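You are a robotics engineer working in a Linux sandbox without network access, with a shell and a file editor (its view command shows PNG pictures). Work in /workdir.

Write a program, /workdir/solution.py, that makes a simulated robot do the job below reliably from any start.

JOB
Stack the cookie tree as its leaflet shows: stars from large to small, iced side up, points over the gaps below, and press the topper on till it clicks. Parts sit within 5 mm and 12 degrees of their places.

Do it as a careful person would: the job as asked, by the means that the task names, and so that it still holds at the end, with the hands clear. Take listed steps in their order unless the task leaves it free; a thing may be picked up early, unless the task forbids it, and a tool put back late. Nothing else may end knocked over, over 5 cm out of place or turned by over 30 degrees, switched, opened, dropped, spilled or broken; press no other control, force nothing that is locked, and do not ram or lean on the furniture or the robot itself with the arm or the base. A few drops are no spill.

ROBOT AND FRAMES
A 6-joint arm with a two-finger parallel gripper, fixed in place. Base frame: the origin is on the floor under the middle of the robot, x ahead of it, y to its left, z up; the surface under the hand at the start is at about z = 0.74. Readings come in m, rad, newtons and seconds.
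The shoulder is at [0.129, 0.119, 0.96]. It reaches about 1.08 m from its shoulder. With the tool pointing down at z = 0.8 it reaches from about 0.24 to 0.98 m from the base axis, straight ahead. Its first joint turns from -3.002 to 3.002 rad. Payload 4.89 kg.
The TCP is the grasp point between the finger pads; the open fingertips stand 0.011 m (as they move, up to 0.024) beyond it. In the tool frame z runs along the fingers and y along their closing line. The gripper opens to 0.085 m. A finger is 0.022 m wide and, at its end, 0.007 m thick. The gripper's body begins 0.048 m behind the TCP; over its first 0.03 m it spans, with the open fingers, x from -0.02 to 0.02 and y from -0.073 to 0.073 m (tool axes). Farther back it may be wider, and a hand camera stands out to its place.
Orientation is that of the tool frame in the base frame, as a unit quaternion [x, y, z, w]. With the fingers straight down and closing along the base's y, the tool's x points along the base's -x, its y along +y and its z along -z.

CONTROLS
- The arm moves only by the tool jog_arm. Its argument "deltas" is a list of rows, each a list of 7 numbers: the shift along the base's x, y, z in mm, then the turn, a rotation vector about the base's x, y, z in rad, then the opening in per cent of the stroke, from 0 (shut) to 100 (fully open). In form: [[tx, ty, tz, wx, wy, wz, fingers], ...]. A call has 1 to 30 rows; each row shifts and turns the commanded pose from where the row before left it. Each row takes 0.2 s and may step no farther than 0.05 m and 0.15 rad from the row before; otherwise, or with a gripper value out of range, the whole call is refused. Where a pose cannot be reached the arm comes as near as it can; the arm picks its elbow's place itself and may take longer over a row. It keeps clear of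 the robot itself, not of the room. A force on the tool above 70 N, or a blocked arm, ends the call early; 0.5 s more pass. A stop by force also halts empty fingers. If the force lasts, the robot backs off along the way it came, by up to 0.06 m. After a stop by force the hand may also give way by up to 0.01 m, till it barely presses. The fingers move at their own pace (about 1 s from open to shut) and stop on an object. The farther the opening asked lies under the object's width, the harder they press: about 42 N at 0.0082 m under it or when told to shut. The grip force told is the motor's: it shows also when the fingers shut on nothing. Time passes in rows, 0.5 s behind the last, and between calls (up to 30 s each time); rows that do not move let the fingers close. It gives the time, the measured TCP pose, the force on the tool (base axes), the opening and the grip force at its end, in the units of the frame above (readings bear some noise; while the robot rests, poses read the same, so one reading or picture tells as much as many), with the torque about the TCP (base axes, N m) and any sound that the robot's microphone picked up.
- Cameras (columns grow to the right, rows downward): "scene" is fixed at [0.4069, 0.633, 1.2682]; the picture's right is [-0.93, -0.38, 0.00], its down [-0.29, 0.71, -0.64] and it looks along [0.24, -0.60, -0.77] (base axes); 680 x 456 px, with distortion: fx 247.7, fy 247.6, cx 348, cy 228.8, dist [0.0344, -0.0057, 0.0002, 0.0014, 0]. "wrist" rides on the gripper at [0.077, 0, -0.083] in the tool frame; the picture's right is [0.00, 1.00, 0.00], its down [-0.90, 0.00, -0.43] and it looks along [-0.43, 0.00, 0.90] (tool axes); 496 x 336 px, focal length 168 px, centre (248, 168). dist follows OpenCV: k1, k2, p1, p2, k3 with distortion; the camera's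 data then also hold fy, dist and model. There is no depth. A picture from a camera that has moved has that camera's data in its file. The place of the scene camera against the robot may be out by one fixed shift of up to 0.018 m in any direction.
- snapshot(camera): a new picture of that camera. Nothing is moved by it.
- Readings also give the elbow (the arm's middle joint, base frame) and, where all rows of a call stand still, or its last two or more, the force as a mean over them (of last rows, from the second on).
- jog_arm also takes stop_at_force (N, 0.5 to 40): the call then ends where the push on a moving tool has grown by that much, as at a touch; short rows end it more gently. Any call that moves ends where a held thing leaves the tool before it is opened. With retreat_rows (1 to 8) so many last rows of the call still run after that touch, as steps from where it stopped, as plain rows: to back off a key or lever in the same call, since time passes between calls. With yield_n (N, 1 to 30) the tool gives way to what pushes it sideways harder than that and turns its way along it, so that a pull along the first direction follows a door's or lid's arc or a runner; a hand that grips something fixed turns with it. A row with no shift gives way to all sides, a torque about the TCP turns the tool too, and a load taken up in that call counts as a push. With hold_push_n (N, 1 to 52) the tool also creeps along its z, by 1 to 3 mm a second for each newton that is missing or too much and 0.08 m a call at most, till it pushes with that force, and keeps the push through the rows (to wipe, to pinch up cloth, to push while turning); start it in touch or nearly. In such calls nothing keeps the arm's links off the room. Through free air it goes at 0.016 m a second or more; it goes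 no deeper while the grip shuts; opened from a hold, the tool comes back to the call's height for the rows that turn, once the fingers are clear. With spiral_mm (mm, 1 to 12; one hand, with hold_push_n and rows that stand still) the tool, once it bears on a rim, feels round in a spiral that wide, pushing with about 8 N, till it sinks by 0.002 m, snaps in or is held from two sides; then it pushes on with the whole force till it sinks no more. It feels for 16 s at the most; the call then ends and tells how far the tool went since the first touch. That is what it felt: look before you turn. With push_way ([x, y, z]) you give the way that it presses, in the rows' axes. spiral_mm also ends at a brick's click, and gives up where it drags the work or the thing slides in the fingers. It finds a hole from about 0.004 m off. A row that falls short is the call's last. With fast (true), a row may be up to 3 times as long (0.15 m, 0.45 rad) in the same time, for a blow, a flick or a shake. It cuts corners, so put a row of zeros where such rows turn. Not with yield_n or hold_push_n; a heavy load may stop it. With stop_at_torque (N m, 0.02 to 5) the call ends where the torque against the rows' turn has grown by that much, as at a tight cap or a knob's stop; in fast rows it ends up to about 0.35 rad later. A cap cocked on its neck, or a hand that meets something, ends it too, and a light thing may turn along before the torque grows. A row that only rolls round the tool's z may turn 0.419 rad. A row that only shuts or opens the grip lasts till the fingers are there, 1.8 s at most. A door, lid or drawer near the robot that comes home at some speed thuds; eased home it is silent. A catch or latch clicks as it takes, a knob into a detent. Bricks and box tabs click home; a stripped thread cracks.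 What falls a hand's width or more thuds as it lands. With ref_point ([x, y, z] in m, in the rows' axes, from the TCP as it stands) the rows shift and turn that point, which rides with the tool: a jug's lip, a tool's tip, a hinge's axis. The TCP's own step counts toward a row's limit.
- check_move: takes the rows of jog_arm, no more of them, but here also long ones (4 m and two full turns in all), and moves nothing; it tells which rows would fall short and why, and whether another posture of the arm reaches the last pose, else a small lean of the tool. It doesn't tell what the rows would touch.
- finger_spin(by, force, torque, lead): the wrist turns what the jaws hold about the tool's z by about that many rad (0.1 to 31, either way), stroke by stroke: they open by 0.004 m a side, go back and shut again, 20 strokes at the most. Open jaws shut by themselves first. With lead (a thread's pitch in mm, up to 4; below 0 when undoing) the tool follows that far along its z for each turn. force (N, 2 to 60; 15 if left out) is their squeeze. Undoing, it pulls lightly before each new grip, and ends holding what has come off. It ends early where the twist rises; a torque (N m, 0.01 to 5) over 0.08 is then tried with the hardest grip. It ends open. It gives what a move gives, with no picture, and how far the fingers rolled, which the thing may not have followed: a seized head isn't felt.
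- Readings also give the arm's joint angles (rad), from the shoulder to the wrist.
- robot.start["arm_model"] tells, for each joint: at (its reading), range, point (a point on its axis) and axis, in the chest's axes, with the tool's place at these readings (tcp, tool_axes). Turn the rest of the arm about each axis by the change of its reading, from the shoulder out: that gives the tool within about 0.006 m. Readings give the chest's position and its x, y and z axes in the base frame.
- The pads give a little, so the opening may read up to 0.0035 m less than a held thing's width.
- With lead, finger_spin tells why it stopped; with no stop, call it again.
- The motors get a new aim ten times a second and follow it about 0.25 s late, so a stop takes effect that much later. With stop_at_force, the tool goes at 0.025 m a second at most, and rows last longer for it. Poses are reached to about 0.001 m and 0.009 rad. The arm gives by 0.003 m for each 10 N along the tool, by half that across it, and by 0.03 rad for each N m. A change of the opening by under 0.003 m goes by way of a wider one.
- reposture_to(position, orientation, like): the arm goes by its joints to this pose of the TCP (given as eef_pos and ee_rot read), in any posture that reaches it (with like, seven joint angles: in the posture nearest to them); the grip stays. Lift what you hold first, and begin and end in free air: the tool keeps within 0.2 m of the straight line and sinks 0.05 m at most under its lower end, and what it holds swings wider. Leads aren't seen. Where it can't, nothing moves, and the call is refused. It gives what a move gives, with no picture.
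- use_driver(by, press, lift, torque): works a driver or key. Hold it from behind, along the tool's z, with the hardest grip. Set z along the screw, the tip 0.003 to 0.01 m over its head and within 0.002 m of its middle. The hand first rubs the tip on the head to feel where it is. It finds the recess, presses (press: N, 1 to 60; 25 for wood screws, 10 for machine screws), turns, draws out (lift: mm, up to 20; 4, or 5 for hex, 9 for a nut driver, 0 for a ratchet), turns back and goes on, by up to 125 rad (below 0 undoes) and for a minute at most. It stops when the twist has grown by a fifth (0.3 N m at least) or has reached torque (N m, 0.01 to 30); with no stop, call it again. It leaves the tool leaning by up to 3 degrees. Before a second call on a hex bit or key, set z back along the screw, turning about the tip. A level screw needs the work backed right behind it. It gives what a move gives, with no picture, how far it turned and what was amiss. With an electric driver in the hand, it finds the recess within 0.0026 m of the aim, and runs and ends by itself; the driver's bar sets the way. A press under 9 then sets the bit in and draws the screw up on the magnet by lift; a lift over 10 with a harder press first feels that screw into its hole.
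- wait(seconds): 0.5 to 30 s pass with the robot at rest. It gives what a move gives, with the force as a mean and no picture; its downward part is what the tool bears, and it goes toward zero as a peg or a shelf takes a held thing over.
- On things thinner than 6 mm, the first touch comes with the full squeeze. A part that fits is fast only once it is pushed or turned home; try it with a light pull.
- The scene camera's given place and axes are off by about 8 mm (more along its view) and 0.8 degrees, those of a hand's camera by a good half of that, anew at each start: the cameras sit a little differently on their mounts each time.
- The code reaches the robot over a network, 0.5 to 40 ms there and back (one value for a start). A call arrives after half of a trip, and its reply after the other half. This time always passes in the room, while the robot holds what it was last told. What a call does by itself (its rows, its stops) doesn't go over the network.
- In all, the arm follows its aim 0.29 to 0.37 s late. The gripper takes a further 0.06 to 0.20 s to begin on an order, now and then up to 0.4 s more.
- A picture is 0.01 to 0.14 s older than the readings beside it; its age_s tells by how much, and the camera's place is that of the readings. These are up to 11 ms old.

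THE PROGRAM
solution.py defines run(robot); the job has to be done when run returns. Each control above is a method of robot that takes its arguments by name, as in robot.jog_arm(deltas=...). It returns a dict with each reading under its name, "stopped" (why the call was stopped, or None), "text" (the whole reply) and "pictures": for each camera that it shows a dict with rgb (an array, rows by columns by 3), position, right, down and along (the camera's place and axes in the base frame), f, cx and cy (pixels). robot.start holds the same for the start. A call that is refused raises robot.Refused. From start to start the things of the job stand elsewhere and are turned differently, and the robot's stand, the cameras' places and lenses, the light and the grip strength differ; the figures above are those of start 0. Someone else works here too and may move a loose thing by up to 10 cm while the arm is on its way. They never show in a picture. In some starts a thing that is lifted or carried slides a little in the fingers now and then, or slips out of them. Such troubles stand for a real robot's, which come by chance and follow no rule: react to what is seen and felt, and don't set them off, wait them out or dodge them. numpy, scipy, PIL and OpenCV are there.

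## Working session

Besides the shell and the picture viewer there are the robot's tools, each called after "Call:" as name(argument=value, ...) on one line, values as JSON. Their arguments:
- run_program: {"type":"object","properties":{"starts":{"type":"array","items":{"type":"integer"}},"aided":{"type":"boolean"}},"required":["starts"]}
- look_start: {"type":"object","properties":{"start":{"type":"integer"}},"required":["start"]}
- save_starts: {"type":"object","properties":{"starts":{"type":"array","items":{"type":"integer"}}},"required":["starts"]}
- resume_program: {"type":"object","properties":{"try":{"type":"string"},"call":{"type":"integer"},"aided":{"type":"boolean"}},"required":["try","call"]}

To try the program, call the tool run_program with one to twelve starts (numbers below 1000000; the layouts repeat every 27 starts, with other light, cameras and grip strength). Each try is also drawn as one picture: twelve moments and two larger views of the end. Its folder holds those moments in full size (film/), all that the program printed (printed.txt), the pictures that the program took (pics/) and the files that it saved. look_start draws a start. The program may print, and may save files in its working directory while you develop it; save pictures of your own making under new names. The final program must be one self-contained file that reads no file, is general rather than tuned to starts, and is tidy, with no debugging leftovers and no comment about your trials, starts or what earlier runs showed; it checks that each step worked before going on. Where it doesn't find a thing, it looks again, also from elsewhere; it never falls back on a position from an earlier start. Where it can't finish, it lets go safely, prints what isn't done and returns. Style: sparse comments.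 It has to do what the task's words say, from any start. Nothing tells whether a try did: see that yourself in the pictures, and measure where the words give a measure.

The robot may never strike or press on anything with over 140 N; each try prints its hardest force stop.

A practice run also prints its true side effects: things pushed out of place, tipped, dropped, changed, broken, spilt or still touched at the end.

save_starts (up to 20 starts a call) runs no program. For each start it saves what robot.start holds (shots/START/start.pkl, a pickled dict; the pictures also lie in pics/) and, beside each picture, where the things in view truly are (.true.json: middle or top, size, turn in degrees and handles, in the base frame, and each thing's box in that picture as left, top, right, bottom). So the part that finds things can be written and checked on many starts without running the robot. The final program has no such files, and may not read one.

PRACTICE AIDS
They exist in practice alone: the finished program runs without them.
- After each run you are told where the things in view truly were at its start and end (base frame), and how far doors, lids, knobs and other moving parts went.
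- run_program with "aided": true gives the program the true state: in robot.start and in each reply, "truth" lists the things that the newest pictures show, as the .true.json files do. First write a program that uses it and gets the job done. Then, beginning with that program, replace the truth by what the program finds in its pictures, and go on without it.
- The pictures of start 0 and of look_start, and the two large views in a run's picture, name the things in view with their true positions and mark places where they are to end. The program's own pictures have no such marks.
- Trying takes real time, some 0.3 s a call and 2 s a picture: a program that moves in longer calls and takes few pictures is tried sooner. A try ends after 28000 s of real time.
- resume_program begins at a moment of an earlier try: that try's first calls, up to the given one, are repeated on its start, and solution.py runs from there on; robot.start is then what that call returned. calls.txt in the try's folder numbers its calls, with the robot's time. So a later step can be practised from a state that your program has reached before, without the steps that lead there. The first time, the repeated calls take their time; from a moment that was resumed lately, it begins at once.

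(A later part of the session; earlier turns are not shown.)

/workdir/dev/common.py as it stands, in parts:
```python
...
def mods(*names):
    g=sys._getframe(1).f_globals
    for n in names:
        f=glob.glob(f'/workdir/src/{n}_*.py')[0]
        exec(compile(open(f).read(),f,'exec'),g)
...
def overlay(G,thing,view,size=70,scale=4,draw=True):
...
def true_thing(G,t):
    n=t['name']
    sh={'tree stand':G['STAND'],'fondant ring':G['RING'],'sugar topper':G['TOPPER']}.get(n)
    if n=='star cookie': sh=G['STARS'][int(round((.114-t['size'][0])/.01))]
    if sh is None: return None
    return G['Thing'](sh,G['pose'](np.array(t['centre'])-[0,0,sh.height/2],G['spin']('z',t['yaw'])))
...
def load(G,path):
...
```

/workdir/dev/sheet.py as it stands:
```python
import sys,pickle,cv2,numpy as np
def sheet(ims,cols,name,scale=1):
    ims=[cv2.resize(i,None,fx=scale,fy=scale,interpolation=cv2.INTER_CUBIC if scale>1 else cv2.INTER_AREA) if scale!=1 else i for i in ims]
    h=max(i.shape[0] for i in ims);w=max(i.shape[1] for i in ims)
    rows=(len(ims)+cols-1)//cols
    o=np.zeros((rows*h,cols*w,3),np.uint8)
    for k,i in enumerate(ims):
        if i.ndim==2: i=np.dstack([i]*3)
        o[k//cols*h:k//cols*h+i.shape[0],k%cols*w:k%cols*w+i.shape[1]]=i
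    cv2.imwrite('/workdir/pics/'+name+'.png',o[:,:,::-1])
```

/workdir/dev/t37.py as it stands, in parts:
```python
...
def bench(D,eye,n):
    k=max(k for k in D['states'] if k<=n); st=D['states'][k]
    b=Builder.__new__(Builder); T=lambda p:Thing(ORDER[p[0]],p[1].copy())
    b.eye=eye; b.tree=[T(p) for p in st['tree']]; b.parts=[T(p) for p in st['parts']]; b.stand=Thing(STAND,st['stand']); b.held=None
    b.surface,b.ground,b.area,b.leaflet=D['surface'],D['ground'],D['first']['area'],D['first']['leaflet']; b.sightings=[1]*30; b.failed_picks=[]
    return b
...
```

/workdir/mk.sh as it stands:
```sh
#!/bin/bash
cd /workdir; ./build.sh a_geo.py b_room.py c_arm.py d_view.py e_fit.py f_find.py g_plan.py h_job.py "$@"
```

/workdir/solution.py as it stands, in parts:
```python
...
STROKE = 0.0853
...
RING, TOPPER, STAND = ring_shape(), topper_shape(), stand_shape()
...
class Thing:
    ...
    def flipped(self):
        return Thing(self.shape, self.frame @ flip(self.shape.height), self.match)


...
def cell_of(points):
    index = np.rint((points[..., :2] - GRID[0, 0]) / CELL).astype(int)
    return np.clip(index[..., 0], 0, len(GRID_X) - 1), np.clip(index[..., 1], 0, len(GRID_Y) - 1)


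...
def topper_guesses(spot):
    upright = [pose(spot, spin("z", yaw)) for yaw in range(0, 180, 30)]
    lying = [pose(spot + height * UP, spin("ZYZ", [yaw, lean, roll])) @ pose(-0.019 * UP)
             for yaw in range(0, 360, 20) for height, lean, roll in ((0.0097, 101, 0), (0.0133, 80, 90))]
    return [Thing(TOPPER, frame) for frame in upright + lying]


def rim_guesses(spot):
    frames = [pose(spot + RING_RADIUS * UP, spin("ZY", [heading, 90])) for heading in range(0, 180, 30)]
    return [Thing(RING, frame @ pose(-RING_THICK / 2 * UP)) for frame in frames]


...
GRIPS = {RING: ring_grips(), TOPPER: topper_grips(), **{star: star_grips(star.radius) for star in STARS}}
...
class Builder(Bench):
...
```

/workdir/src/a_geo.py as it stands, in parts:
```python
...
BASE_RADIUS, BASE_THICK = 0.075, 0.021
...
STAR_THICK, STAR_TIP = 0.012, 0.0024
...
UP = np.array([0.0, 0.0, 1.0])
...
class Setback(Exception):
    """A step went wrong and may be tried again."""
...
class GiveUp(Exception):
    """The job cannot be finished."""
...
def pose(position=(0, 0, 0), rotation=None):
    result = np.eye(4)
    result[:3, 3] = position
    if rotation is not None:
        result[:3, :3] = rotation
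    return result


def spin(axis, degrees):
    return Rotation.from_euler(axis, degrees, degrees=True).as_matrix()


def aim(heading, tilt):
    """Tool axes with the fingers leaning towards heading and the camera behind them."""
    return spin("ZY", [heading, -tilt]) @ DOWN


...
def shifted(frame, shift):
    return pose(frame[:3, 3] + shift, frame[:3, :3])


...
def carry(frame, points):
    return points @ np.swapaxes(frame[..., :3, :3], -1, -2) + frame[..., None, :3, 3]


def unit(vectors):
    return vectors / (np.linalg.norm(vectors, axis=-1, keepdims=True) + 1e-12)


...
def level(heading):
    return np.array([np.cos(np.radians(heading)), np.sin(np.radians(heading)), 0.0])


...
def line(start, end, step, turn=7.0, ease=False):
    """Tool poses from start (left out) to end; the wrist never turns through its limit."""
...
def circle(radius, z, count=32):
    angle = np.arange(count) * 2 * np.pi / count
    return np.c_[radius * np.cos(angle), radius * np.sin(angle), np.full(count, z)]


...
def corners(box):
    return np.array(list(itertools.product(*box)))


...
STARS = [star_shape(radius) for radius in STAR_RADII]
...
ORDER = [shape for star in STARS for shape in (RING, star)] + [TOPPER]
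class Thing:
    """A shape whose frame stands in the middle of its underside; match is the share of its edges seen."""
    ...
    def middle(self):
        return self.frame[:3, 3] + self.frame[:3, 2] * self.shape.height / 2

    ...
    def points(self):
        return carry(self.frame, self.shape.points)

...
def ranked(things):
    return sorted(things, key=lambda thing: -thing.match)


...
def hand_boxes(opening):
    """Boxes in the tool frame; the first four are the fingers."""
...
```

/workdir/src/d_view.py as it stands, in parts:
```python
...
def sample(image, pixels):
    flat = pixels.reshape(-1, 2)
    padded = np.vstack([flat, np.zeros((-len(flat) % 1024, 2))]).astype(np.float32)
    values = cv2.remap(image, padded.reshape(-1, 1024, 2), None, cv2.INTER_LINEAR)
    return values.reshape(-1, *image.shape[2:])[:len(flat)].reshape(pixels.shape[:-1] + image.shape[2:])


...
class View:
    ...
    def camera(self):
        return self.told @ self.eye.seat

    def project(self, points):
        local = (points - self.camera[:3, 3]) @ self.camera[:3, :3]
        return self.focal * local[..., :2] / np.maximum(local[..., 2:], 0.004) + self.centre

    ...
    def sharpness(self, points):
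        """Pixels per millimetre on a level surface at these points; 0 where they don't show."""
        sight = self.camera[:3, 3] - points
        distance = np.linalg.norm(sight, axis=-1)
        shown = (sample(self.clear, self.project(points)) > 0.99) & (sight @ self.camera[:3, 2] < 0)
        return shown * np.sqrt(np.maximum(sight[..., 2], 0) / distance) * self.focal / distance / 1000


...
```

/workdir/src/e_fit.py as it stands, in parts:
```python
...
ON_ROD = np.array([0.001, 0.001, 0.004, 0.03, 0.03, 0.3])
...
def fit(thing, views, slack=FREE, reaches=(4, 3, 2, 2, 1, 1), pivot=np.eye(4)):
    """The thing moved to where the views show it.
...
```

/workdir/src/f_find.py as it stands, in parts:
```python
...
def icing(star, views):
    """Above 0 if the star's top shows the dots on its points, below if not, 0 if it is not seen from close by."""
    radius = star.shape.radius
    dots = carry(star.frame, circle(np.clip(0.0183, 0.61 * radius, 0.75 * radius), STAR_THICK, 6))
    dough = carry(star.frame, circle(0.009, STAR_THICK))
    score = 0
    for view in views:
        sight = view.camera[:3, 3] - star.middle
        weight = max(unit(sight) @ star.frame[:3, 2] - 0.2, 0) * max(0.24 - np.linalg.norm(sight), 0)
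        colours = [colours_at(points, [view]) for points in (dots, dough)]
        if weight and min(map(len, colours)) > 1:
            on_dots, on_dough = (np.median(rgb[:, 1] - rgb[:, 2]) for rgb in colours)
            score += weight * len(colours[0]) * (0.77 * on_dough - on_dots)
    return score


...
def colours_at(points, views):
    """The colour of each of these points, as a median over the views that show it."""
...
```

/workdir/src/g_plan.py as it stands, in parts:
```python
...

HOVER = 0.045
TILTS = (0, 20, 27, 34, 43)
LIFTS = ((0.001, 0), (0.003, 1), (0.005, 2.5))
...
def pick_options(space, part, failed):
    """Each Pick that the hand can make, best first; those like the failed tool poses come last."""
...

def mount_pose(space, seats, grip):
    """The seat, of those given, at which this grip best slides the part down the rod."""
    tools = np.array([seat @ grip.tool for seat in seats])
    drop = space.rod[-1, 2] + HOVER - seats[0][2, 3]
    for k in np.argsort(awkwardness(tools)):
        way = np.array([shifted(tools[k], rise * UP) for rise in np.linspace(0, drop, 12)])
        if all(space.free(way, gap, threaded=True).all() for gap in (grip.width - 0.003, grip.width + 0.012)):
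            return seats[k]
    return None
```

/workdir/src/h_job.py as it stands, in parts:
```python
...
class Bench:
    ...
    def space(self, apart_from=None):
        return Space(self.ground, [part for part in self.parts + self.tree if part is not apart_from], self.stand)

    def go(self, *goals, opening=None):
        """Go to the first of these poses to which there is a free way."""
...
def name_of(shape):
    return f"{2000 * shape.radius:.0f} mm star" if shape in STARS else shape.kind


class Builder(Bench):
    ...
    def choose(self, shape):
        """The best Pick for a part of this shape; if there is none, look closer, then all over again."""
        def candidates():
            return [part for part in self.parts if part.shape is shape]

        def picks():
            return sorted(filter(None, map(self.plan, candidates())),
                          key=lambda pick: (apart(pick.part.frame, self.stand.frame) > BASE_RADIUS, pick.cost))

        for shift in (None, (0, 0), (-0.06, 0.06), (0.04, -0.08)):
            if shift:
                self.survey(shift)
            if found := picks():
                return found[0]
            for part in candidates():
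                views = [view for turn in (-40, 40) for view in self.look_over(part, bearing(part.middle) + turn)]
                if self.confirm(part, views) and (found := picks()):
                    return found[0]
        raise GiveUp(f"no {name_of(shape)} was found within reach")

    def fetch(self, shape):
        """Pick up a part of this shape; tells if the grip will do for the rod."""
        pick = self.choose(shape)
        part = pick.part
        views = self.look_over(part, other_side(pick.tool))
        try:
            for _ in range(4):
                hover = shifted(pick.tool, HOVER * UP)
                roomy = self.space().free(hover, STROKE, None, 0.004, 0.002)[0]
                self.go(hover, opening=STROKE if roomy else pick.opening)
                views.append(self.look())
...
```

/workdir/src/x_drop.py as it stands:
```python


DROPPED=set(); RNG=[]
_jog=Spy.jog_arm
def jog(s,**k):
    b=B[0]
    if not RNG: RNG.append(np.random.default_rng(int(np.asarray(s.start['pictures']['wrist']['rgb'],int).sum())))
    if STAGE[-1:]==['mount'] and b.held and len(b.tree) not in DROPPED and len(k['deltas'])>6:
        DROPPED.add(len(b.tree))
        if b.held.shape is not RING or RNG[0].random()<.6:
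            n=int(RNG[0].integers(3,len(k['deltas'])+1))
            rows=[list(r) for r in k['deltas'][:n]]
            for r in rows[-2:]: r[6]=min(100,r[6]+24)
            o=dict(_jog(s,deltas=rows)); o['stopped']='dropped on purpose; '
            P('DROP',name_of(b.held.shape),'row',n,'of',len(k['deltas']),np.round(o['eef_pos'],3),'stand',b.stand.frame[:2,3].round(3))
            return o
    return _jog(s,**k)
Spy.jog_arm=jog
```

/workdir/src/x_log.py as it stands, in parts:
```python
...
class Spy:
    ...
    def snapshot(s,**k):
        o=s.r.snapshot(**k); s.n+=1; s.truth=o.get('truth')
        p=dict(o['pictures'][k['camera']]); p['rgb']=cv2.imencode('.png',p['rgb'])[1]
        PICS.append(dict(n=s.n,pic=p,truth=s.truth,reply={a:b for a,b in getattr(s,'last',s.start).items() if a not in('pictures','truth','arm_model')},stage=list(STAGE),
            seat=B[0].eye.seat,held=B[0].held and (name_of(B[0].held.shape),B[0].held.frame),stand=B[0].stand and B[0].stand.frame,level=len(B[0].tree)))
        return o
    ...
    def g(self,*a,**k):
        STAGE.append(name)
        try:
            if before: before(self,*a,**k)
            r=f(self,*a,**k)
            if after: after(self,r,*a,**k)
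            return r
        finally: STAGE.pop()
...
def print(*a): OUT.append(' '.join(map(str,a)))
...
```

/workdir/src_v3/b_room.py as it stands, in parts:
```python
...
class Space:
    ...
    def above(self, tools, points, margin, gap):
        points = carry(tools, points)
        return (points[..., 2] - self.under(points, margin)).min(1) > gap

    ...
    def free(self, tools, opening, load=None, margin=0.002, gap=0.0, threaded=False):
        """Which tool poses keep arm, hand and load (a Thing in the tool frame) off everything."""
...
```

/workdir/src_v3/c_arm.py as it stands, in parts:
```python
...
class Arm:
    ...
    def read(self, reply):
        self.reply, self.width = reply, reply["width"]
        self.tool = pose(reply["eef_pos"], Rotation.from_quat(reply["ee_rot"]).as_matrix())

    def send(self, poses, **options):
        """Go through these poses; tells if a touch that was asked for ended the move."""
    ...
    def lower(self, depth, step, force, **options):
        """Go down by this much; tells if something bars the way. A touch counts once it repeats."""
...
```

```bash
cd /workdir && cat dev/t43.py; cat dev/common.py; ls runs | tail -20; OMP_NUM_THREADS=1 python dev/t43.py 2>&1 | tail -70
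```

```text
from common import *
mods('a','b','c','d','e','f','g','h'); G=globals()
for run in ('020_start0','020_start16','021_start4'):
    D,eye=load(G,f'/workdir/runs/{run}/D.pkl'); out=[]
    for p in D['pics']:
        if p['stage']==['add'] and p['level']%2:
            k=p['level']; S=ORDER[k]; v=p['view']
            seat=pose(p['stand'][:3,3]+(BASE_THICK+sum(s.height for s in ORDER[:k]))*UP)
            t=ranked(fit(Thing(S,seat@pose(rotation=spin('z',y))),[v],ON_ROD) for y in range(0,60,10))[0]
            out.append('%.1f'%(1000*icing(t,[v])))
    print(run,*out)
import sys,pickle,time
sys.path.insert(0,'/workdir/dev'); sys.path.insert(0,'/workdir')
from sheet import *
import glob,os
def mods(*names):
    g=sys._getframe(1).f_globals
    for n in names:
        f=glob.glob(f'/workdir/src/{n}_*.py')[0]
        exec(compile(open(f).read(),f,'exec'),g)
np.set_printoptions(precision=4,suppress=True,linewidth=160)
def u8(a): return np.clip(np.nan_to_num(a)*255,0,255).astype(np.uint8)
def overlay(G,thing,view,size=70,scale=4,draw=True):
    u,v=view.project(thing.middle[None])[0]
    u0,v0=int(u)-size//2,int(v)-size//2
    im=cv2.copyMakeBorder(u8(view.rgb),300,300,300,300,cv2.BORDER_CONSTANT)
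    u0=int(np.clip(u0,-300,496+300-size)); v0=int(np.clip(v0,-300,336+300-size))
    im=cv2.resize(im[v0+300:v0+300+size,u0+300:u0+300+size],None,fx=scale,fy=scale,interpolation=cv2.INTER_CUBIC)
    if draw:
        pts,n,k=G['edges_of'](thing,view)
        for p,kk in zip(view.project(G['carry'](thing.frame,pts)),k):
            q=(p-[u0,v0]+.5)*scale-.5
            cv2.circle(im,(int(round(q[0])),int(round(q[1]))),1,[(0,255,0),(255,0,255),(0,255,255),(255,0,0)][kk],-1)
    return im
def true_thing(G,t):
    n=t['name']
    sh={'tree stand':G['STAND'],'fondant ring':G['RING'],'sugar topper':G['TOPPER']}.get(n)
    if n=='star cookie': sh=G['STARS'][int(round((.114-t['size'][0])/.01))]
    if sh is None: return None
    return G['Thing'](sh,G['pose'](np.array(t['centre'])-[0,0,sh.height/2],G['spin']('z',t['yaw'])))
def toolof(G,r): return G['pose'](r['eef_pos'],G['Rotation'].from_quat(r['ee_rot']).as_matrix())
def load(G,path):
    D=pickle.load(open(path,'rb'))
    for f in sorted(glob.glob(os.path.dirname(path)+'/P??.pkl')): D['pics']+=pickle.load(open(f,'rb'))
    eye=G['Eye'].__new__(G['Eye']); eye.gain,eye.offset,eye.seat=D['eye'][:3]; eye.keen=D['eye'][3] if len(D['eye'])>3 else 1.
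    for p in D['pics']:
        pic=dict(p['pic']); pic['rgb']=cv2.imdecode(pic['rgb'],cv2.IMREAD_COLOR); p['pic']=pic
        p['view']=G['View'](eye,pic,p['reply']['width'])
    return D,eye
014_start22
014_start23
014_start24
014_start25
014_start26
015_start0
015_start5
016_start5
017_start5
018_start5
019_start16
019_start23
019_start4
019_start9
020_start0
020_start16
020_start4
020_start9
021_start4
021_start6
020_start0 -1.3 1.0 -10.1 0.7 5.7 8.2 15.9 11.7
020_start16 -0.8 -0.9 -0.2 3.3 2.7 9.4 9.1 10.1
021_start4 5.2 5.9 6.4 7.2 6.7
```

```bash
cd /workdir && cat > dev/t44.py <<'E'
from common import *
mods('a','b','c','d','e','f','g','h'); G=globals()
ims=[]
for run in ('020_start0','020_start16','021_start4'):
    D,eye=load(G,f'/workdir/runs/{run}/D.pkl'); row=[]
    for p in D['pics']:
        if p['stage']==['add'] and p['level']%2 and len(row)<4:
            k=p['level']; S=ORDER[k]; v=p['view']
            seat=pose(p['stand'][:3,3]+(BASE_THICK+sum(s.height for s in ORDER[:k]))*UP)
            t=ranked(fit(Thing(S,seat@pose(rotation=spin('z',y))),[v],ON_ROD) for y in range(0,60,10))[0]
            r=S.radius
            dots=carry(t.frame, circle(np.clip(0.0183, 0.61 * r, 0.75 * r), STAR_THICK, 6)); dough=carry(t.frame, circle(0.009, STAR_THICK))
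            a,b=colours_at(dots,[v]),colours_at(dough,[v])
            print(run,k,np.round(a[:,1]-a[:,2],2),np.round(np.percentile(b[:,1]-b[:,2],[10,50,90]),2),np.linalg.norm(v.camera[:3,3]-t.middle).round(3))
            row.append(overlay(G,t,v,140,2,False))
    ims.append(np.hstack(row))
cv2.imwrite('/workdir/pics/s6.png',np.vstack(ims)[...,::-1])
E
OMP_NUM_THREADS=1 python dev/t44.py
```

```text
020_start0 1 [0.2  0.15 0.11 0.1  0.16 0.2 ] [0.12 0.17 0.19] 0.207
020_start0 3 [0.15 0.18 0.13 0.09 0.11 0.13] [0.15 0.18 0.19] 0.202
020_start0 5 [0.24 0.24 0.25 0.24 0.24 0.24] [0.13 0.19 0.2 ] 0.201
020_start0 7 [0.15 0.16 0.13 0.12 0.11 0.09] [0.15 0.17 0.18] 0.198
020_start16 1 [0.13 0.09 0.07 0.09 0.12 0.14] [0.09 0.13 0.14] 0.204
020_start16 3 [0.13 0.16 0.13 0.05 0.07 0.12] [0.12 0.15 0.17] 0.2
020_start16 5 [0.11 0.11 0.07 0.08 0.09 0.11] [0.09 0.13 0.13] 0.201
020_start16 7 [0.11 0.1  0.04 0.06 0.09 0.08] [0.1  0.14 0.15] 0.178
021_start4 1 [0.06 0.03 0.03 0.02 0.03 0.05] [0.08 0.11 0.12] 0.202
021_start4 5 [0.07 0.02 0.02 0.03 0.03 0.04] [0.08 0.11 0.12] 0.199
021_start4 7 [0.05 0.08 0.04 0.03 0.03 0.03] [0.1  0.12 0.13] 0.199
021_start4 9 [0.02 0.03 0.02 0.03 0.04 0.04] [0.09 0.11 0.12] 0.193
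```

View /workdir/pics/s6.png

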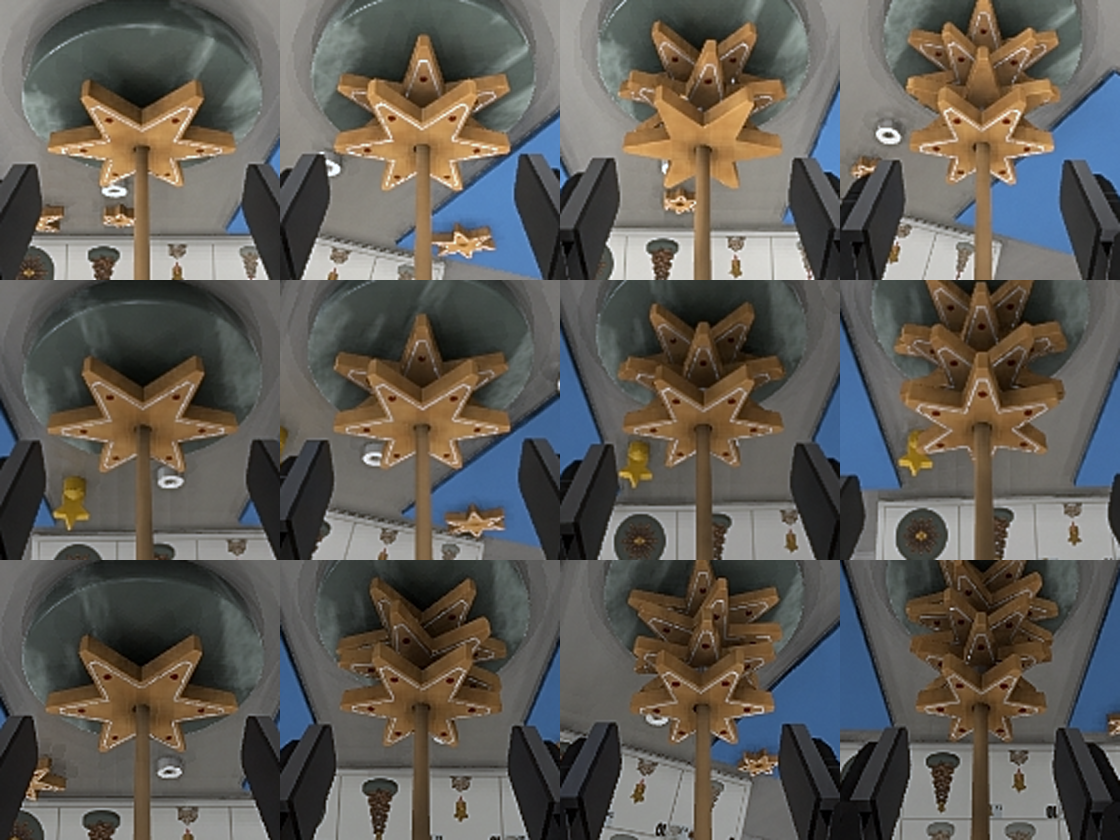

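```bash
cd /workdir && for r in runs/01[4-9]* runs/02*; do echo -n "$r:$(ls $r/*.pkl 2>/dev/null | wc -l) "; done; echo; cat > dev/t45.py <<'E'
from common import *
mods('a','b','c','d','e','f','g','h'); G=globals()
def stats(star,view,spread):
    r=star.shape.radius
    dots=circle(np.clip(0.0183,0.61*r,0.75*r),STAR_THICK,6)
    near=np.vstack([np.zeros(3),circle(spread,0,6)])
    def gb(p):
        px=view.project(carry(star.frame,p.reshape(-1,3))).reshape(*p.shape[:-1],2)
        rgb=sample(view.rgb,px); ok=(sample(view.clear,px)>.99).all(-1)
        return (rgb[...,1]-rgb[...,2]).min(-1)[ok]
    a=gb(dots[:,None]+near); b=gb(circle(0.009,STAR_THICK)[:,None]+0*near)
    return np.median(a)/np.median(b) if min(len(a),len(b))>1 else np.nan
rows=[]
for f in sorted(glob.glob('/workdir/runs/0[12]*/D.pkl')):
    if not glob.glob(os.path.dirname(f)+'/P00.pkl'): continue
    D,eye=load(G,f)
    for p in D['pics']:
        v=p['view']
        if p['held']: continue
        for t in p['truth'] or []:
            if t['name']!='star cookie' or 8<t['tilt']<172: continue
            if t['tilt']<8: s=true_thing(G,t)
            else:
                s=true_thing(G,t)
            sight=v.camera[:3,3]-s.middle; d=np.linalg.norm(sight)
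            if d>.24 or sight[2]/d<.3: continue
            ontree=t['centre'][2]>.77
            if ontree and not(p['stage']==['add'] and ORDER[p['level']] is s.shape): continue
            if v.sharpness(s.middle[None]+[.012,0,.006])[0]==0: continue
            s=ranked(fit(Thing(s.shape,s.frame@pose(rotation=spin('z',y))),[v],ON_ROD) for y in ((0,) if t['tilt']<8 else range(0,60,10)))[0]
            rows.append((f[14:-6],ontree,t['tilt']>90,STARS.index(s.shape),d,s.match,*[stats(s,v,x) for x in (0,.001,.0016,.0022)]))
pickle.dump(rows,open('/tmp/t45.pkl','wb'))
for on in (0,1):
  for fl in (0,1):
    R=np.array([r[3:] for r in rows if r[1]==on and r[2]==fl and r[5]>.3]).reshape(-1,7)
    if len(R): print('tree',on,'flipped',fl,len(R)); print(np.nanpercentile(R[:,3:],[0,2,10,50,90,98,100],axis=0).T.round(2))
E
OMP_NUM_THREADS=1 python dev/t45.py
```

```text
runs/014_start18:1 runs/014_start19:1 runs/014_start20:1 runs/014_start21:1 runs/014_start22:1 runs/014_start23:1 runs/014_start24:1 runs/014_start25:1 runs/014_start26:1 runs/015_start0:1 runs/015_start5:1 runs/016_start5:0 runs/017_start5:0 runs/018_start5:0 runs/019_start16:1 runs/019_start23:0 runs/019_start4:0 runs/019_start9:1 runs/020_start0:1 runs/020_start16:1 runs/020_start4:1 runs/020_start9:0 runs/021_start4:4 runs/021_start6:2 
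tree 0 flipped 0 44
[[-0.06 -0.04 -0.02  0.18  0.23  0.3   0.43]
 [-0.08 -0.08 -0.05  0.13  0.21  0.23  0.28]
 [-0.06 -0.05 -0.02  0.16  0.22  0.26  0.32]
 [-0.06 -0.04 -0.02  0.18  0.23  0.28  0.38]]
tree 0 flipped 1 6
[[0.99 0.99 1.   1.01 1.03 1.04 1.04]
 [0.98 0.98 0.98 1.   1.01 1.02 1.02]
 [0.97 0.97 0.97 0.99 1.   1.01 1.02]
 [0.93 0.93 0.95 0.97 0.99 1.01 1.01]]
tree 1 flipped 0 5
[[0.23 0.23 0.24 0.26 0.28 0.28 0.28]
 [0.18 0.18 0.19 0.24 0.26 0.26 0.26]
 [0.22 0.22 0.22 0.26 0.28 0.28 0.28]
 [0.23 0.23 0.24 0.26 0.28 0.28 0.28]]
```

```bash
cd /workdir && sed -i "s/    if not glob.glob(os.path.dirname(f)+'\/P00.pkl'): continue/    if os.path.getsize(f)<3e6 and not glob.glob(os.path.dirname(f)+'\/P00.pkl'): continue/; s/    D,eye=load(G,f)/    try: D,eye=load(G,f)\n    except Exception: continue/; s/if p\['held'\]: continue/if p.get('held') or 'level' not in p: continue/" dev/t45.py && ls -la runs/020_start0/D.pkl && OMP_NUM_THREADS=1 python dev/t45.py
```

```text
-rw-r--r-- 1 agent agent 40440485 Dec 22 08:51 runs/020_start0/D.pkl
tree 0 flipped 0 184
[[-0.1  -0.07 -0.02  0.28  0.59  0.7   0.74]
 [-0.11 -0.09 -0.05  0.24  0.52  0.62  0.69]
 [-0.1  -0.08 -0.03  0.26  0.51  0.64  0.69]
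 [-0.1  -0.08 -0.02  0.25  0.52  0.64  0.68]]
tree 0 flipped 1 6
[[0.99 0.99 1.   1.01 1.03 1.04 1.04]
 [0.98 0.98 0.98 1.   1.01 1.02 1.02]
 [0.97 0.97 0.97 0.99 1.   1.01 1.02]
 [0.93 0.93 0.95 0.97 0.99 1.01 1.01]]
tree 1 flipped 0 37
[[0.23 0.24 0.25 0.62 0.85 0.88 0.89]
 [0.18 0.19 0.22 0.55 0.82 0.85 0.89]
 [0.22 0.22 0.24 0.55 0.82 0.85 0.89]
 [0.23 0.23 0.24 0.56 0.8  0.84 0.87]]
tree 1 flipped 1 1
[[1.29 1.29 1.29 1.29 1.29 1.29 1.29]
 [1.27 1.27 1.27 1.27 1.27 1.27 1.27]
 [1.27 1.27 1.27 1.27 1.27 1.27 1.27]
 [1.27 1.27 1.27 1.27 1.27 1.27 1.27]]
```

```bash
cd /workdir && python - <<'E'
s=open('dev/t45.py').read()
a=s.index('def stats'); b=s.index('rows=[]')
s=s[:a]+'''def stats(star,view,mode):
    r=star.shape.radius; d=np.clip(0.0183,0.61*r,0.75*r)
    dots=circle(d,STAR_THICK,6)
    dough=circle(0.009,STAR_THICK) if mode%2==0 else circle(max(0.009,0.3*r),STAR_THICK)
    a,b=[colours_at(carry(star.frame,p),[view]) for p in (dots,dough)]
    if min(len(a),len(b))<2: return np.nan
    f=(lambda c:c[:,1]-c[:,2]) if mode<2 else (lambda c:(c[:,1]-c[:,2])/c[:,0])
    return np.median(f(a))/np.median(f(b))
'''+s[b:]
s=s.replace('for x in (0,.001,.0016,.0022)','for x in range(4)')
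open('dev/t45.py','w').write(s)
E
OMP_NUM_THREADS=1 python dev/t45.py
```

```text
tree 0 flipped 0 184
[[-0.1  -0.07 -0.02  0.28  0.59  0.7   0.74]
 [-0.1  -0.08 -0.03  0.27  0.58  0.67  0.74]
 [-0.14 -0.12 -0.04  0.57  1.11  1.24  1.34]
 [-0.15 -0.12 -0.04  0.57  1.12  1.23  1.33]]
tree 0 flipped 1 6
[[0.99 0.99 1.   1.01 1.03 1.04 1.04]
 [0.98 0.98 0.98 0.99 1.01 1.02 1.02]
 [0.98 0.99 0.99 1.01 1.02 1.02 1.03]
 [0.99 0.99 0.99 1.   1.02 1.02 1.02]]
tree 1 flipped 0 37
[[0.23 0.24 0.25 0.62 0.85 0.88 0.89]
 [0.21 0.22 0.24 0.58 0.73 0.74 0.74]
 [0.43 0.44 0.47 1.07 1.32 1.38 1.39]
 [0.44 0.44 0.47 1.07 1.31 1.37 1.37]]
tree 1 flipped 1 1
[[1.29 1.29 1.29 1.29 1.29 1.29 1.29]
 [1.1  1.1  1.1  1.1  1.1  1.1  1.1 ]
 [1.04 1.04 1.04 1.04 1.04 1.04 1.04]
 [1.03 1.03 1.03 1.03 1.03 1.03 1.03]]
```

```bash
cd /workdir && python - <<'E'
s=open('src/f_find.py').read()
s=s.replace("dough = carry(star.frame, circle(0.009, STAR_THICK))","dough = carry(star.frame, circle(max(0.009, 0.3 * radius), STAR_THICK))")
s=s.replace("(0.77 * on_dough - on_dots)","(0.85 * on_dough - on_dots)")
open('src/f_find.py','w').write(s)
E
OMP_NUM_THREADS=1 python dev/t43.py; ./mk.sh x_log.py x_drop.py; cp -r src src_v4; df -h /workdir | tail -1; du -sh runs
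```

```text
020_start0 1.6 5.0 -5.8 4.3 10.1 11.2 18.9 13.9
020_start16 2.1 2.7 2.4 7.1 6.0 11.4 11.5 12.2
021_start4 7.8 8.5 9.1 9.4 7.9
/dev/vda        252G  2.9G   79G   4% /
970M	runs
```

Call:
run_program(starts=[4,23,6], aided=true)

```text
start 4: the program ran to its end; ended at 2184 s after 1165 calls; force stops 0; side effects: none; picture: runs/022_start4/film.png
truly, at the start (base frame, m): tree stand middle [0.7, 0.19, 0.849], turned -90.0 degrees; fondant ring middle [0.629, 0.569, 0.753], turned -37.0 degrees; star cookie middle [0.884, 0.566, 0.754], turned 101.0 degrees; fondant ring middle [0.491, 0.318, 0.745], turned 77.0 degrees; star cookie middle [0.886, -0.157, 0.754], turned -134.0 degrees; fondant ring middle [0.537, 0.263, 0.745], turned -169.0 degrees; star cookie middle [0.858, 0.066, 0.754], turned 8.0 degrees; fondant ring middle [0.59, 0.239, 0.745], turned -41.0 degrees; star cookie middle [0.737, 0.399, 0.754], turned -50.0 degrees; fondant ring middle [0.554, -0.159, 0.745], turned 122.0 degrees; star cookie middle [0.725, -0.14, 0.754], turned 9.0 degrees; fondant ring middle [0.485, -0.151, 0.745], turned -31.0 degrees; star cookie middle [0.566, 0.147, 0.746], turned 76.0 degrees; fondant ring middle [0.854, 0.216, 0.745], turned -118.0 degrees; star cookie middle [0.873, 0.366, 0.754], turned 16.0 degrees; fondant ring middle [0.632, -0.197, 0.75], turned -170.0 degrees
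truly, at the end (base frame, m): tree stand middle [0.7, 0.19, 0.849], turned -90.0 degrees; star cookie middle [0.701, 0.19, 0.779], turned -25.0 degrees; star cookie middle [0.701, 0.191, 0.802], turned -122.0 degrees; star cookie middle [0.701, 0.19, 0.824], turned 89.0 degrees; star cookie middle [0.701, 0.19, 0.847], turned -1.0 degrees; star cookie middle [0.7, 0.19, 0.87], turned 29.0 degrees; star cookie middle [0.7, 0.19, 0.893], turned 118.0 degrees; star cookie middle [0.7, 0.19, 0.916], turned 28.0 degrees; star cookie middle [0.701, 0.19, 0.939], turned 118.0 degrees; sugar topper middle [0.685, 0.104, 0.749], turned 96.0 degrees; pastry board middle [0.755, -0.055, 0.744], turned -90.0 degrees
Trying again: dropped on purpose.
Trying again: dropped on purpose.
Not done: no topper was found within reach. Not on the tree: topper.
[1165 2184s] END 16 cpu 165

start 23: the program ran to its end; ended at 1006 s after 510 calls; force stops 0; side effects: tree star4 on the floor; picture: runs/022_start23/film.png
truly, at the start (base frame, m): tree stand middle [0.7, 0.24, 0.849], turned -90.0 degrees; fondant ring middle [0.717, 0.485, 0.753], turned -54.0 degrees; star cookie middle [0.859, 0.629, 0.753], turned 122.0 degrees; fondant ring middle [0.538, 0.478, 0.745], turned 45.0 degrees; star cookie middle [0.847, -0.11, 0.754], turned 94.0 degrees; fondant ring middle [0.897, 0.369, 0.753], turned 163.0 degrees; star cookie middle [0.711, -0.171, 0.751], turned -173.0 degrees; fondant ring middle [0.799, 0.392, 0.753], turned -16.0 degrees; star cookie middle [0.509, 0.278, 0.746], turned -147.0 degrees; fondant ring middle [0.672, 0.137, 0.75], turned -12.0 degrees; star cookie middle [0.469, 0.016, 0.746], turned 154.0 degrees; fondant ring middle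 [0.58, 0.122, 0.745], turned -147.0 degrees; star cookie middle [0.808, 0.487, 0.754], turned 97.0 degrees; fondant ring middle [0.813, 0.202, 0.745], turned 98.0 degrees; star cookie middle [0.665, 0.594, 0.754], turned -15.0 degrees; fondant ring middle [0.631, -0.006, 0.753], turned -1.0 degrees
truly, at the end (base frame, m): tree stand middle [0.7, 0.24, 0.849], turned -90.0 degrees; star cookie middle [0.7, 0.24, 0.779], turned 87.0 degrees; star cookie middle [0.701, 0.24, 0.802], turned -120.0 degrees; fondant ring middle [0.897, 0.369, 0.753], turned 163.0 degrees; star cookie middle [0.7, 0.241, 0.824], turned -144.0 degrees; fondant ring middle [0.7, 0.239, 0.836], turned 16.0 degrees; star cookie middle [0.118, 0.326, 0.006], turned 116.0 degrees; fondant ring middle [0.672, 0.137, 0.75], turned -12.0 degrees; star cookie middle [0.469, 0.016, 0.746], turned 154.0 degrees; star cookie middle [0.808, 0.487, 0.754], turned 97.0 degrees; fondant ring middle [0.813, 0.202, 0.745], turned 98.0 degrees; star cookie middle [0.665, 0.594, 0.754], turned -15.0 degrees; fondant ring middle [0.754, 0.16, 0.751], turned -39.0 degrees; star cookie middle [0.885, 0.236, 0.746], turned -174.0 degrees; sugar topper middle [0.832, 0.159, 0.755], turned 153.0 degrees
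Trying again: dropped on purpose.
Trying again: the 84 mm star is not where it was.
Not done: no 84 mm star was found within reach. Not on the tree: 84 mm star, ring, 74 mm star, ring, 64 mm star, ring, 54 mm star, ring, 44 mm star, topper.
[510 1006s] END 7 cpu 154

start 6: the program ran to its end; ended at 1807 s after 973 calls; force stops 0; side effects: none; picture: runs/022_start6/film.png
truly, at the start (base frame, m): tree stand middle [0.622, 0.184, 0.849], turned 88.0 degrees; fondant ring middle [0.752, 0.524, 0.753], turned 82.0 degrees; star cookie middle [0.594, 0.431, 0.753], turned 164.0 degrees; fondant ring middle [0.901, 0.63, 0.745], turned -49.0 degrees; star cookie middle [0.605, -0.202, 0.746], turned 128.0 degrees; fondant ring middle [0.606, 0.325, 0.753], turned 84.0 degrees; star cookie middle [0.794, 0.019, 0.754], turned -92.0 degrees; fondant ring middle [0.8, 0.633, 0.745], turned 128.0 degrees; star cookie middle [0.867, 0.178, 0.746], turned 13.0 degrees; fondant ring middle [0.916, -0.163, 0.753], turned -38.0 degrees; star cookie middle [0.783, -0.209, 0.751], turned 20.0 degrees; fondant ring middle [0.832, -0.082, 0.753], turned 45.0 degrees; star cookie middle [0.9, 0.278, 0.751], turned 178.0 degrees; fondant ring middle [0.885, 0.027, 0.753], turned 160.0 degrees; star cookie middle [0.718, 0.444, 0.754], turned 84.0 degrees; fondant ring middle [0.596, 0.069, 0.745], turned 104.0 degrees
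truly, at the end (base frame, m): tree stand middle [0.622, 0.184, 0.849], turned 88.0 degrees; star cookie middle [0.623, 0.183, 0.779], turned 150.0 degrees; star cookie middle [0.622, 0.183, 0.802], turned 179.0 degrees; star cookie middle [0.623, 0.184, 0.824], turned -149.0 degrees; star cookie middle [0.623, 0.184, 0.847], turned -1.0 degrees; star cookie middle [0.622, 0.184, 0.87], turned 90.0 degrees; star cookie middle [0.622, 0.183, 0.893], turned -1.0 degrees; star cookie middle [0.622, 0.183, 0.916], turned -151.0 degrees; star cookie middle [0.621, 0.183, 0.939], turned 60.0 degrees; sugar topper middle [0.622, 0.184, 0.97], turned 91.0 degrees
Trying again: dropped on purpose.
Trying again: dropped on purpose.
Trying again: dropped on purpose.
[973 1808s] END 17 cpu 172
```

```bash
cd /workdir; cat > lg.sh <<'E'
#!/bin/bash
grep -v -E "touch|stand [12] q0.[5-9]|  load|let go|ADD|dropped on" /workdir/runs/$1/log.txt | sed -E 's/(survey [0-9]+ [^)]*\)).*/\1/' | cut -c1-150
E
chmod +x lg.sh; ./lg.sh 022_start4 | tail -32; echo; ./lg.sh 022_start23 | tail -22
```

```text
[944 1772s]   tree surplus 0 turn 90 2(3) 0(0) -0(0) 4(1) -0(0) 0(0) -1(0)
[952 1790s]   take r(0.855,0.216,0.7399 l1 q0.87) TRUE d[ 1. -0.  0.] tilt 0 size 24
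[958 1799s]   fetched True style 0 24 1 ang [35. -0. -0.] w 0.0218 off [0.3 0.  0.1]
[959 1803s] DROP ring row 12 of 13 [0.702 0.191 1.01 ] stand [0.701 0.19 ]
[967 1815s]   inspect True 2 r(0.701,0.189,0.9218 l0 q0.68) q0.68 dyaw 1.9 dz -0.2
[971 1822s]   tree surplus 0 turn 90 2(3) 0(0) 1(0) 4(1) -0(0) 1(0) -0(-1)
[979 1838s]   take 44s(0.697,-0.277,0.7407 l1 q0.69) 
[983 1845s]   fetched True style 20 44 1 ang [-10. -21.   0.] w 0.0436 off [ 0.2  0.  -0.1]
[984 1847s] DROP 44 mm star row 7 of 18 [ 0.695 -0.062  0.903] stand [0.701 0.19 ]
[992 1860s]   inspect False 2 44s(0.701,0.189,0.9318 l1 q0.14) q0.14 dyaw 2.4 dz -1.2
[1006 1883s] survey 2 44s(0.698,-0.135,0.7488 l1 q0.76)
[1012 1897s]   take 44s(0.698,-0.134,0.7486 l0 q0.81) 
[1020 1908s]   fetched True style 20 44 1 ang [  3. -20.  -0.] w 0.0439 off [ 0.   0.  -0.2]
[1034 1931s]   inspect True 1 44s(0.701,0.189,0.9331 l0 q0.62) q0.62 dyaw -0.4 dz 0.1
[1039 1939s]   tree surplus 0 turn 90 1(3) 1(0) 0(0) 4(1) -1(0) 0(0) -0(-1) -0(?)
[1045 1953s]   take topper(0.581,-0.041,0.7548 l104 q0.66) 
[1053 1963s]   fetched False style 36 32 4 ang [ -4. -39. -11.] w 0.0327 off [0. 0. 0.]
[1061 1982s]   aside topper(0.638,-0.046,0.7480 l0 q0.00)
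[1067 1995s]   tree surplus 0 turn 90 1(3) 1(0) -0(0) 3(1) -1(0) 1(0) 1(-1) 0(?)
[1073 2009s]   take topper(0.638,-0.046,0.7490 l2 q0.65) 
[1079 2017s]   fetched True style 0 9 19 ang [-11.   2.  -1.] w 0.0099 off [-0.6  0.  -0.2]
   [1080] ['heard: thud'] F[0.0, 1.0, 0.5] w0.0207 z0.9852
[1080 2022s] DROP topper row 19 of 30 [0.681 0.112 0.985] stand [0.701 0.189]
[1088 2035s]   stand 2 q0.48 [ 3.9 -0.6]
[1088 2035s]   inspect False 2 topper(0.697,0.188,0.9448 l1 q0.17) q0.17 dyaw -19.6 dz -0.2
[1102 2058s] survey 1 topper(0.705,0.102,0.7548 l98 q0.57)
[1106 2068s]   tree surplus 0 turn 90 3(5) -1(-2) 1(-1) 3(-1) -2(-1) 1(-2) 0(-2) -1(?)
[1124 2099s] survey 1 topper(0.707,0.107,0.7485 l93 q0.66)
[1142 2137s] survey 1 topper(0.707,0.102,0.7567 l103 q0.48)
[1160 2171s] survey 1 topper(0.706,0.102,0.7536 l101 q0.60)
Not done: no topper was found within reach. Not on the tree: topper.
[1165 2184s] END 16 cpu 165

[365 715s]   fetched True style 20 51 1 ang [-26. -17.   6.] w 0.0509 off [-0.5  0.   0.4]
   [366] ['heard: thud'] F[0.5, 0.0, -0.4] w0.0628 z1.0083
[366 720s] DROP 94 mm star row 19 of 19 [0.657 0.24  1.008] stand [0.7  0.24]
[374 732s]   inspect True 2 94s(0.700,0.240,0.8187 l0 q0.60) q0.60 dyaw 0.6 dz 0.7
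[378 739s]   tree surplus 0 turn 90 -3(-3) 0(0) 1(1)
[384 757s]   take r(0.799,0.392,0.7480 l1 q0.91) TRUE d[-0. -0.  0.] tilt 0 size 24
[392 767s]   fetched True style 34 24 1 ang [ 26. -35.   1.] w 0.0240 off [ 0.7  0.  -0.7]
[401 786s]   inspect True 1 r(0.700,0.241,0.8296 l0 q0.73) q0.73 dyaw 1.1 dz -0.4
[407 797s]   take 84s(0.509,0.278,0.7402 l0 q0.70) TRUE d[-0.  0.  0.] tilt 0 size 84
[412 805s]   fetched True style 20 75 1 ang [ 33. -20.  -0.] w 0.0747 off [1.2 0.  0.5]
[413 808s] DROP 84 mm star row 12 of 14 [0.682 0.238 1.004] stand [0.7  0.24]
   [414] ['heard: thud'] F[0.3, 0.0, 0.6] w0.0664 z1.0036
[421 820s]   inspect False 2 84s(0.700,0.241,0.8411 l1 q0.13) q0.13 dyaw 19.9 dz 0.1
[435 843s] survey 9 r(0.897,0.369,0.7480 l3 q0.91)
[449 874s] survey 9 r(0.897,0.369,0.7477 l3 q0.88)
[463 903s] survey 10 84s(0.964,0.151,0.7947 l92 q0.41)
Trying again: the 84 mm star is not where it was.
[481 946s] survey 9 r(0.897,0.369,0.7475 l3 q0.89)
[495 974s] survey 9 r(0.897,0.369,0.7478 l2 q0.91)
[509 999s] survey 9 r(0.897,0.369,0.7485 l3 q0.90)
Not done: no 84 mm star was found within reach. Not on the tree: 84 mm star, ring, 74 mm star, ring, 64 mm star, ring, 54 mm star, ring, 44 mm star, t
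[510 1006s] END 7 cpu 154
```

```bash
cd /workdir && python - <<'E'
s=open('src/g_plan.py').read()
s=s.replace('''def mount_pose(''','''def push_options(space, others, part):
    """Tool poses and shifts with which the fingers slide a part to a place where it can be gripped."""
    slides = []
    for way, length in itertools.product(range(0, 360, 20), (0.04, 0.08)):
        frames = np.array([shifted(part.frame, share * length * level(way)) for share in (0.2, 0.4, 0.7, 1)])
        if others.above(frames, part.shape.points, 0, -0.004).all():
            picks = pick_options(others, Thing(part.shape, frames[-1]), [])
            if picks:
                slides.append((picks[0].cost + 5 / len(picks) + 10 * length, way, length))
    tips = np.vstack([corners(box) for box in hand_boxes(NARROW)[:4]])
    tips = tips[tips[:, 2] == tips[:, 2].max()]
    for (_, way, length), tilt, turn in itertools.product(sorted(slides), (0, 25, 40), (0, 180, 90, 270)):
        ahead, axes = level(way), aim(way + turn, tilt)
        leading = tips @ axes.T
        behind = ((part.points - part.middle) @ ahead).min() - np.ptp(leading @ ahead) / 2 - 0.006
        start = pose(part.middle + behind * ahead - leading.mean(0), axes)
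        start[2, 3] = part.points[:, 2].min() + 0.003 - leading[:, 2].min()
        end = shifted(start, (length + 0.006) * ahead)
        if (space.free(line(shifted(start, HOVER * UP), start, 0.01), NARROW).all()
                and others.free(line(start, end, 0.005), NARROW).all()):
            yield start, end


def mount_pose(''')
s=s.replace("HOVER = 0.045\n","HOVER, NARROW = 0.045, 0.006\n").replace('Tool poses and shifts with which the fingers slide a part','Tool poses between which the fingers slide a part')
open('src/g_plan.py','w').write(s)
s=open('src/h_job.py').read()
s=s.replace('''                    return found[0]
        raise GiveUp(f"no {name_of(shape)} was found within reach")
''','''                    return found[0]
            for part in candidates():
                self.push_clear(part)
        raise GiveUp(f"no {name_of(shape)} was found within reach")

    def push_clear(self, part):
        """Slide a part that is hemmed in out of its place, if there is a way to."""
        arm = self.arm
        for start, end in itertools.islice(push_options(self.space(), self.space(part), part), 6):
            with contextlib.suppress(NoWay):
                self.go(shifted(start, HOVER * UP), opening=NARROW)
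                self.way_out, self.lost = arm.target, True
                if not arm.lower(HOVER, 0.008, 6):
                    arm.send(line(start, end, 0.005), stop_at_force=6)
                    self.way_out = shifted(arm.target, HOVER * UP + 0.01 * unit((start - end)[:3, 3]))
                raise Setback(f"the {name_of(part.shape)} had to be pushed clear")
''')
open('src/h_job.py','w').write(s)
E
cat dev/t37.py | head -40; python - <<'E'
import pickle
D=pickle.load(open('/workdir/runs/022_start4/D.pkl','rb')); print(list(D['states'])[-6:], D['first'].keys())
E
```

```text
from common import *
mods('a','b','c','d','e','f','g','h'); G=globals()
def bench(D,eye,n):
    k=max(k for k in D['states'] if k<=n); st=D['states'][k]
    b=Builder.__new__(Builder); T=lambda p:Thing(ORDER[p[0]],p[1].copy())
    b.eye=eye; b.tree=[T(p) for p in st['tree']]; b.parts=[T(p) for p in st['parts']]; b.stand=Thing(STAND,st['stand']); b.held=None
    b.surface,b.ground,b.area,b.leaflet=D['surface'],D['ground'],D['first']['area'],D['first']['leaflet']; b.sightings=[1]*30; b.failed_picks=[]
    return b
def desc(t): return '%s(%.3f,%.3f,%.4f l%.0f q%.2f)'%(name_of(t.shape).replace(' mm star','s').replace('ring','r'),*t.middle,lean_of(t.frame),t.match)
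if __name__=='__main__':
    D,eye=load(G,'/workdir/runs/020_start0/D.pkl')
    V=lambda a,b:[p['view'] for p in D['pics'] if a<=p['n']<=b]
    b=bench(D,eye,165); s0=b.stand.frame.copy()
    for d in ((-6,-2),(6,3),(0,8),(9,0),(-8,5)):
        b.stand=Thing(STAND,shifted(s0,np.r_[d,0]/1000)); r=b.fit_stand(V(167,169)); print(d,((r.frame-s0)[:2,3]*1e3).round(1),'%.2f'%r.match)
    b=bench(D,eye,165); b.look_at=lambda *a:[]
    for rng in ((173,189),(191,203)):
        t=time.process_time(); b.survey(views=V(*rng)); print(len(b.parts),[desc(p) for p in b.parts if p.shape is not RING],'%.1f'%(time.process_time()-t))
    views=V(173,189); known=[b.stand]+b.tree+[p for p in b.parts if p.shape is not STARS[2]]
    g=find_tumbled(STARS[2],views,b.area,known); print([desc(x) for x in g[:4]])
    nearest=best_views(b.uncovered(views,g[0].points[:,2].min()),g[0].middle,5); print(len(nearest))
    p=settle_on(g,nearest); print(desc(p),is_real(p,nearest))
    cv2.imwrite('/workdir/pics/s6.png',np.hstack([overlay(G,p,v,90,4) for v in nearest])[...,::-1])
[959, 967, 984, 1034, 1053, 1080] dict_keys(['parts', 'stand', 'ground', 'surface', 'area', 'leaflet', 'tool'])
```

```bash
cd /workdir && cat > src/x_resume.py <<'E'


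RES=('RUNNAME',CALLNO)
_init2=Builder.__init__
def init2(s,robot):
    D=pickle.load(open('/workdir/runs/%s/D.pkl'%RES[0],'rb')); st=D['states'][max(k for k in D['states'] if k<=RES[1])]
    robot.start=dict(robot.start); robot.start['pictures']=robot.r.snapshot(camera='wrist')['pictures']
    _init2(s,robot); T=lambda p:Thing(ORDER[p[0]],p[1].copy())
    s.eye.gain,s.eye.offset,s.eye.seat,s.eye.keen=D['eye']
    s.tree=[T(p) for p in st['tree']]; s.parts=[T(p) for p in st['parts']]; s.stand=Thing(STAND,st['stand'])
    s.surface,s.ground,s.area,s.leaflet=D['surface'],D['ground'],D['first']['area'],D['first']['leaflet']; s.sightings=[1]*30
    s.arm.opening=st['opening'] if st['held'] else min(robot.start['width'],STROKE)
    if st['held']: s.held=T(st['held']); s.grip=GRIPS[s.held.shape][st['grip']]
    s.lost=st['lost']; s.way_out=st['way_out']
Builder.__init__=init2
E
cat > res.sh <<'E'
#!/bin/bash
cd /workdir; ./mk.sh x_log.py x_resume.py; sed -i "s/RUNNAME/$1/; s/CALLNO/$2/" solution.py
E
chmod +x res.sh
cat > dev/t46.py <<'E'
from t37 import *
import t37; globals().update(vars(t37))
D=pickle.load(open('/workdir/runs/022_start4/D.pkl','rb'))
rng=np.random.default_rng(int(sys.argv[1]))
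for n,kinds in ((1080,['topper']),(200,['ring','rim','star','flip']),(700,['ring','rim','star','flip'])):
  b=bench(D,None,n); b.turn=90.
  for kind in kinds:
    res=[]; t0=time.process_time()
    for i in range(25):
        sh={'topper':TOPPER,'ring':RING,'rim':RING}.get(kind) or STARS[len(b.tree)//2]
        b.parts=[p for p in b.parts if p.shape is not TOPPER]
        for _ in range(200):
            r=rng.uniform(.075,.14); spot=b.stand.frame[:3,3]+r*level(rng.uniform(0,360)); spot[2]=b.surface[cell_of(spot)]
            if kind=='topper': g=topper_guesses(spot)[6:]; p=g[rng.integers(len(g))]
            elif kind=='rim': p=rim_guesses(spot)[rng.integers(6)]
            else: p=Thing(sh,pose(spot,spin('z',rng.uniform(0,60))))
            if kind=='flip': p=p.flipped()
            if b.space().above(p.frame[None],p.shape.points,0,-.002)[0]: break
        keep=b.parts; b.parts=keep+[p]
        ok=pick_options(b.space(p),p,[]) or (kind=='rim' and pick_options(b.space(p),p.flipped(),[]))
        res.append('.' if ok else 'p' if next(push_options(b.space(),b.space(p),p),None) else 'X')
        b.parts=keep
    print(n,len(b.tree),kind,''.join(res),'%.0fs'%(time.process_time()-t0))
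E
OMP_NUM_THREADS=1 python dev/t46.py 0
```

```text
1080 16 topper .p...XXp.XXp.XpXp.Xp....p 7s
200 3 ring ................X..XX.... 4s
200 3 rim XX.....X........XX....X.. 2s
200 3 star ......................... 1s
200 3 flip .....................p... 1s
700 9 ring ..........X.............. 3s
700 9 rim ....X........XX..X...X..X 2s
700 9 star ......................... 2s
700 9 flip ......................... 2s
```

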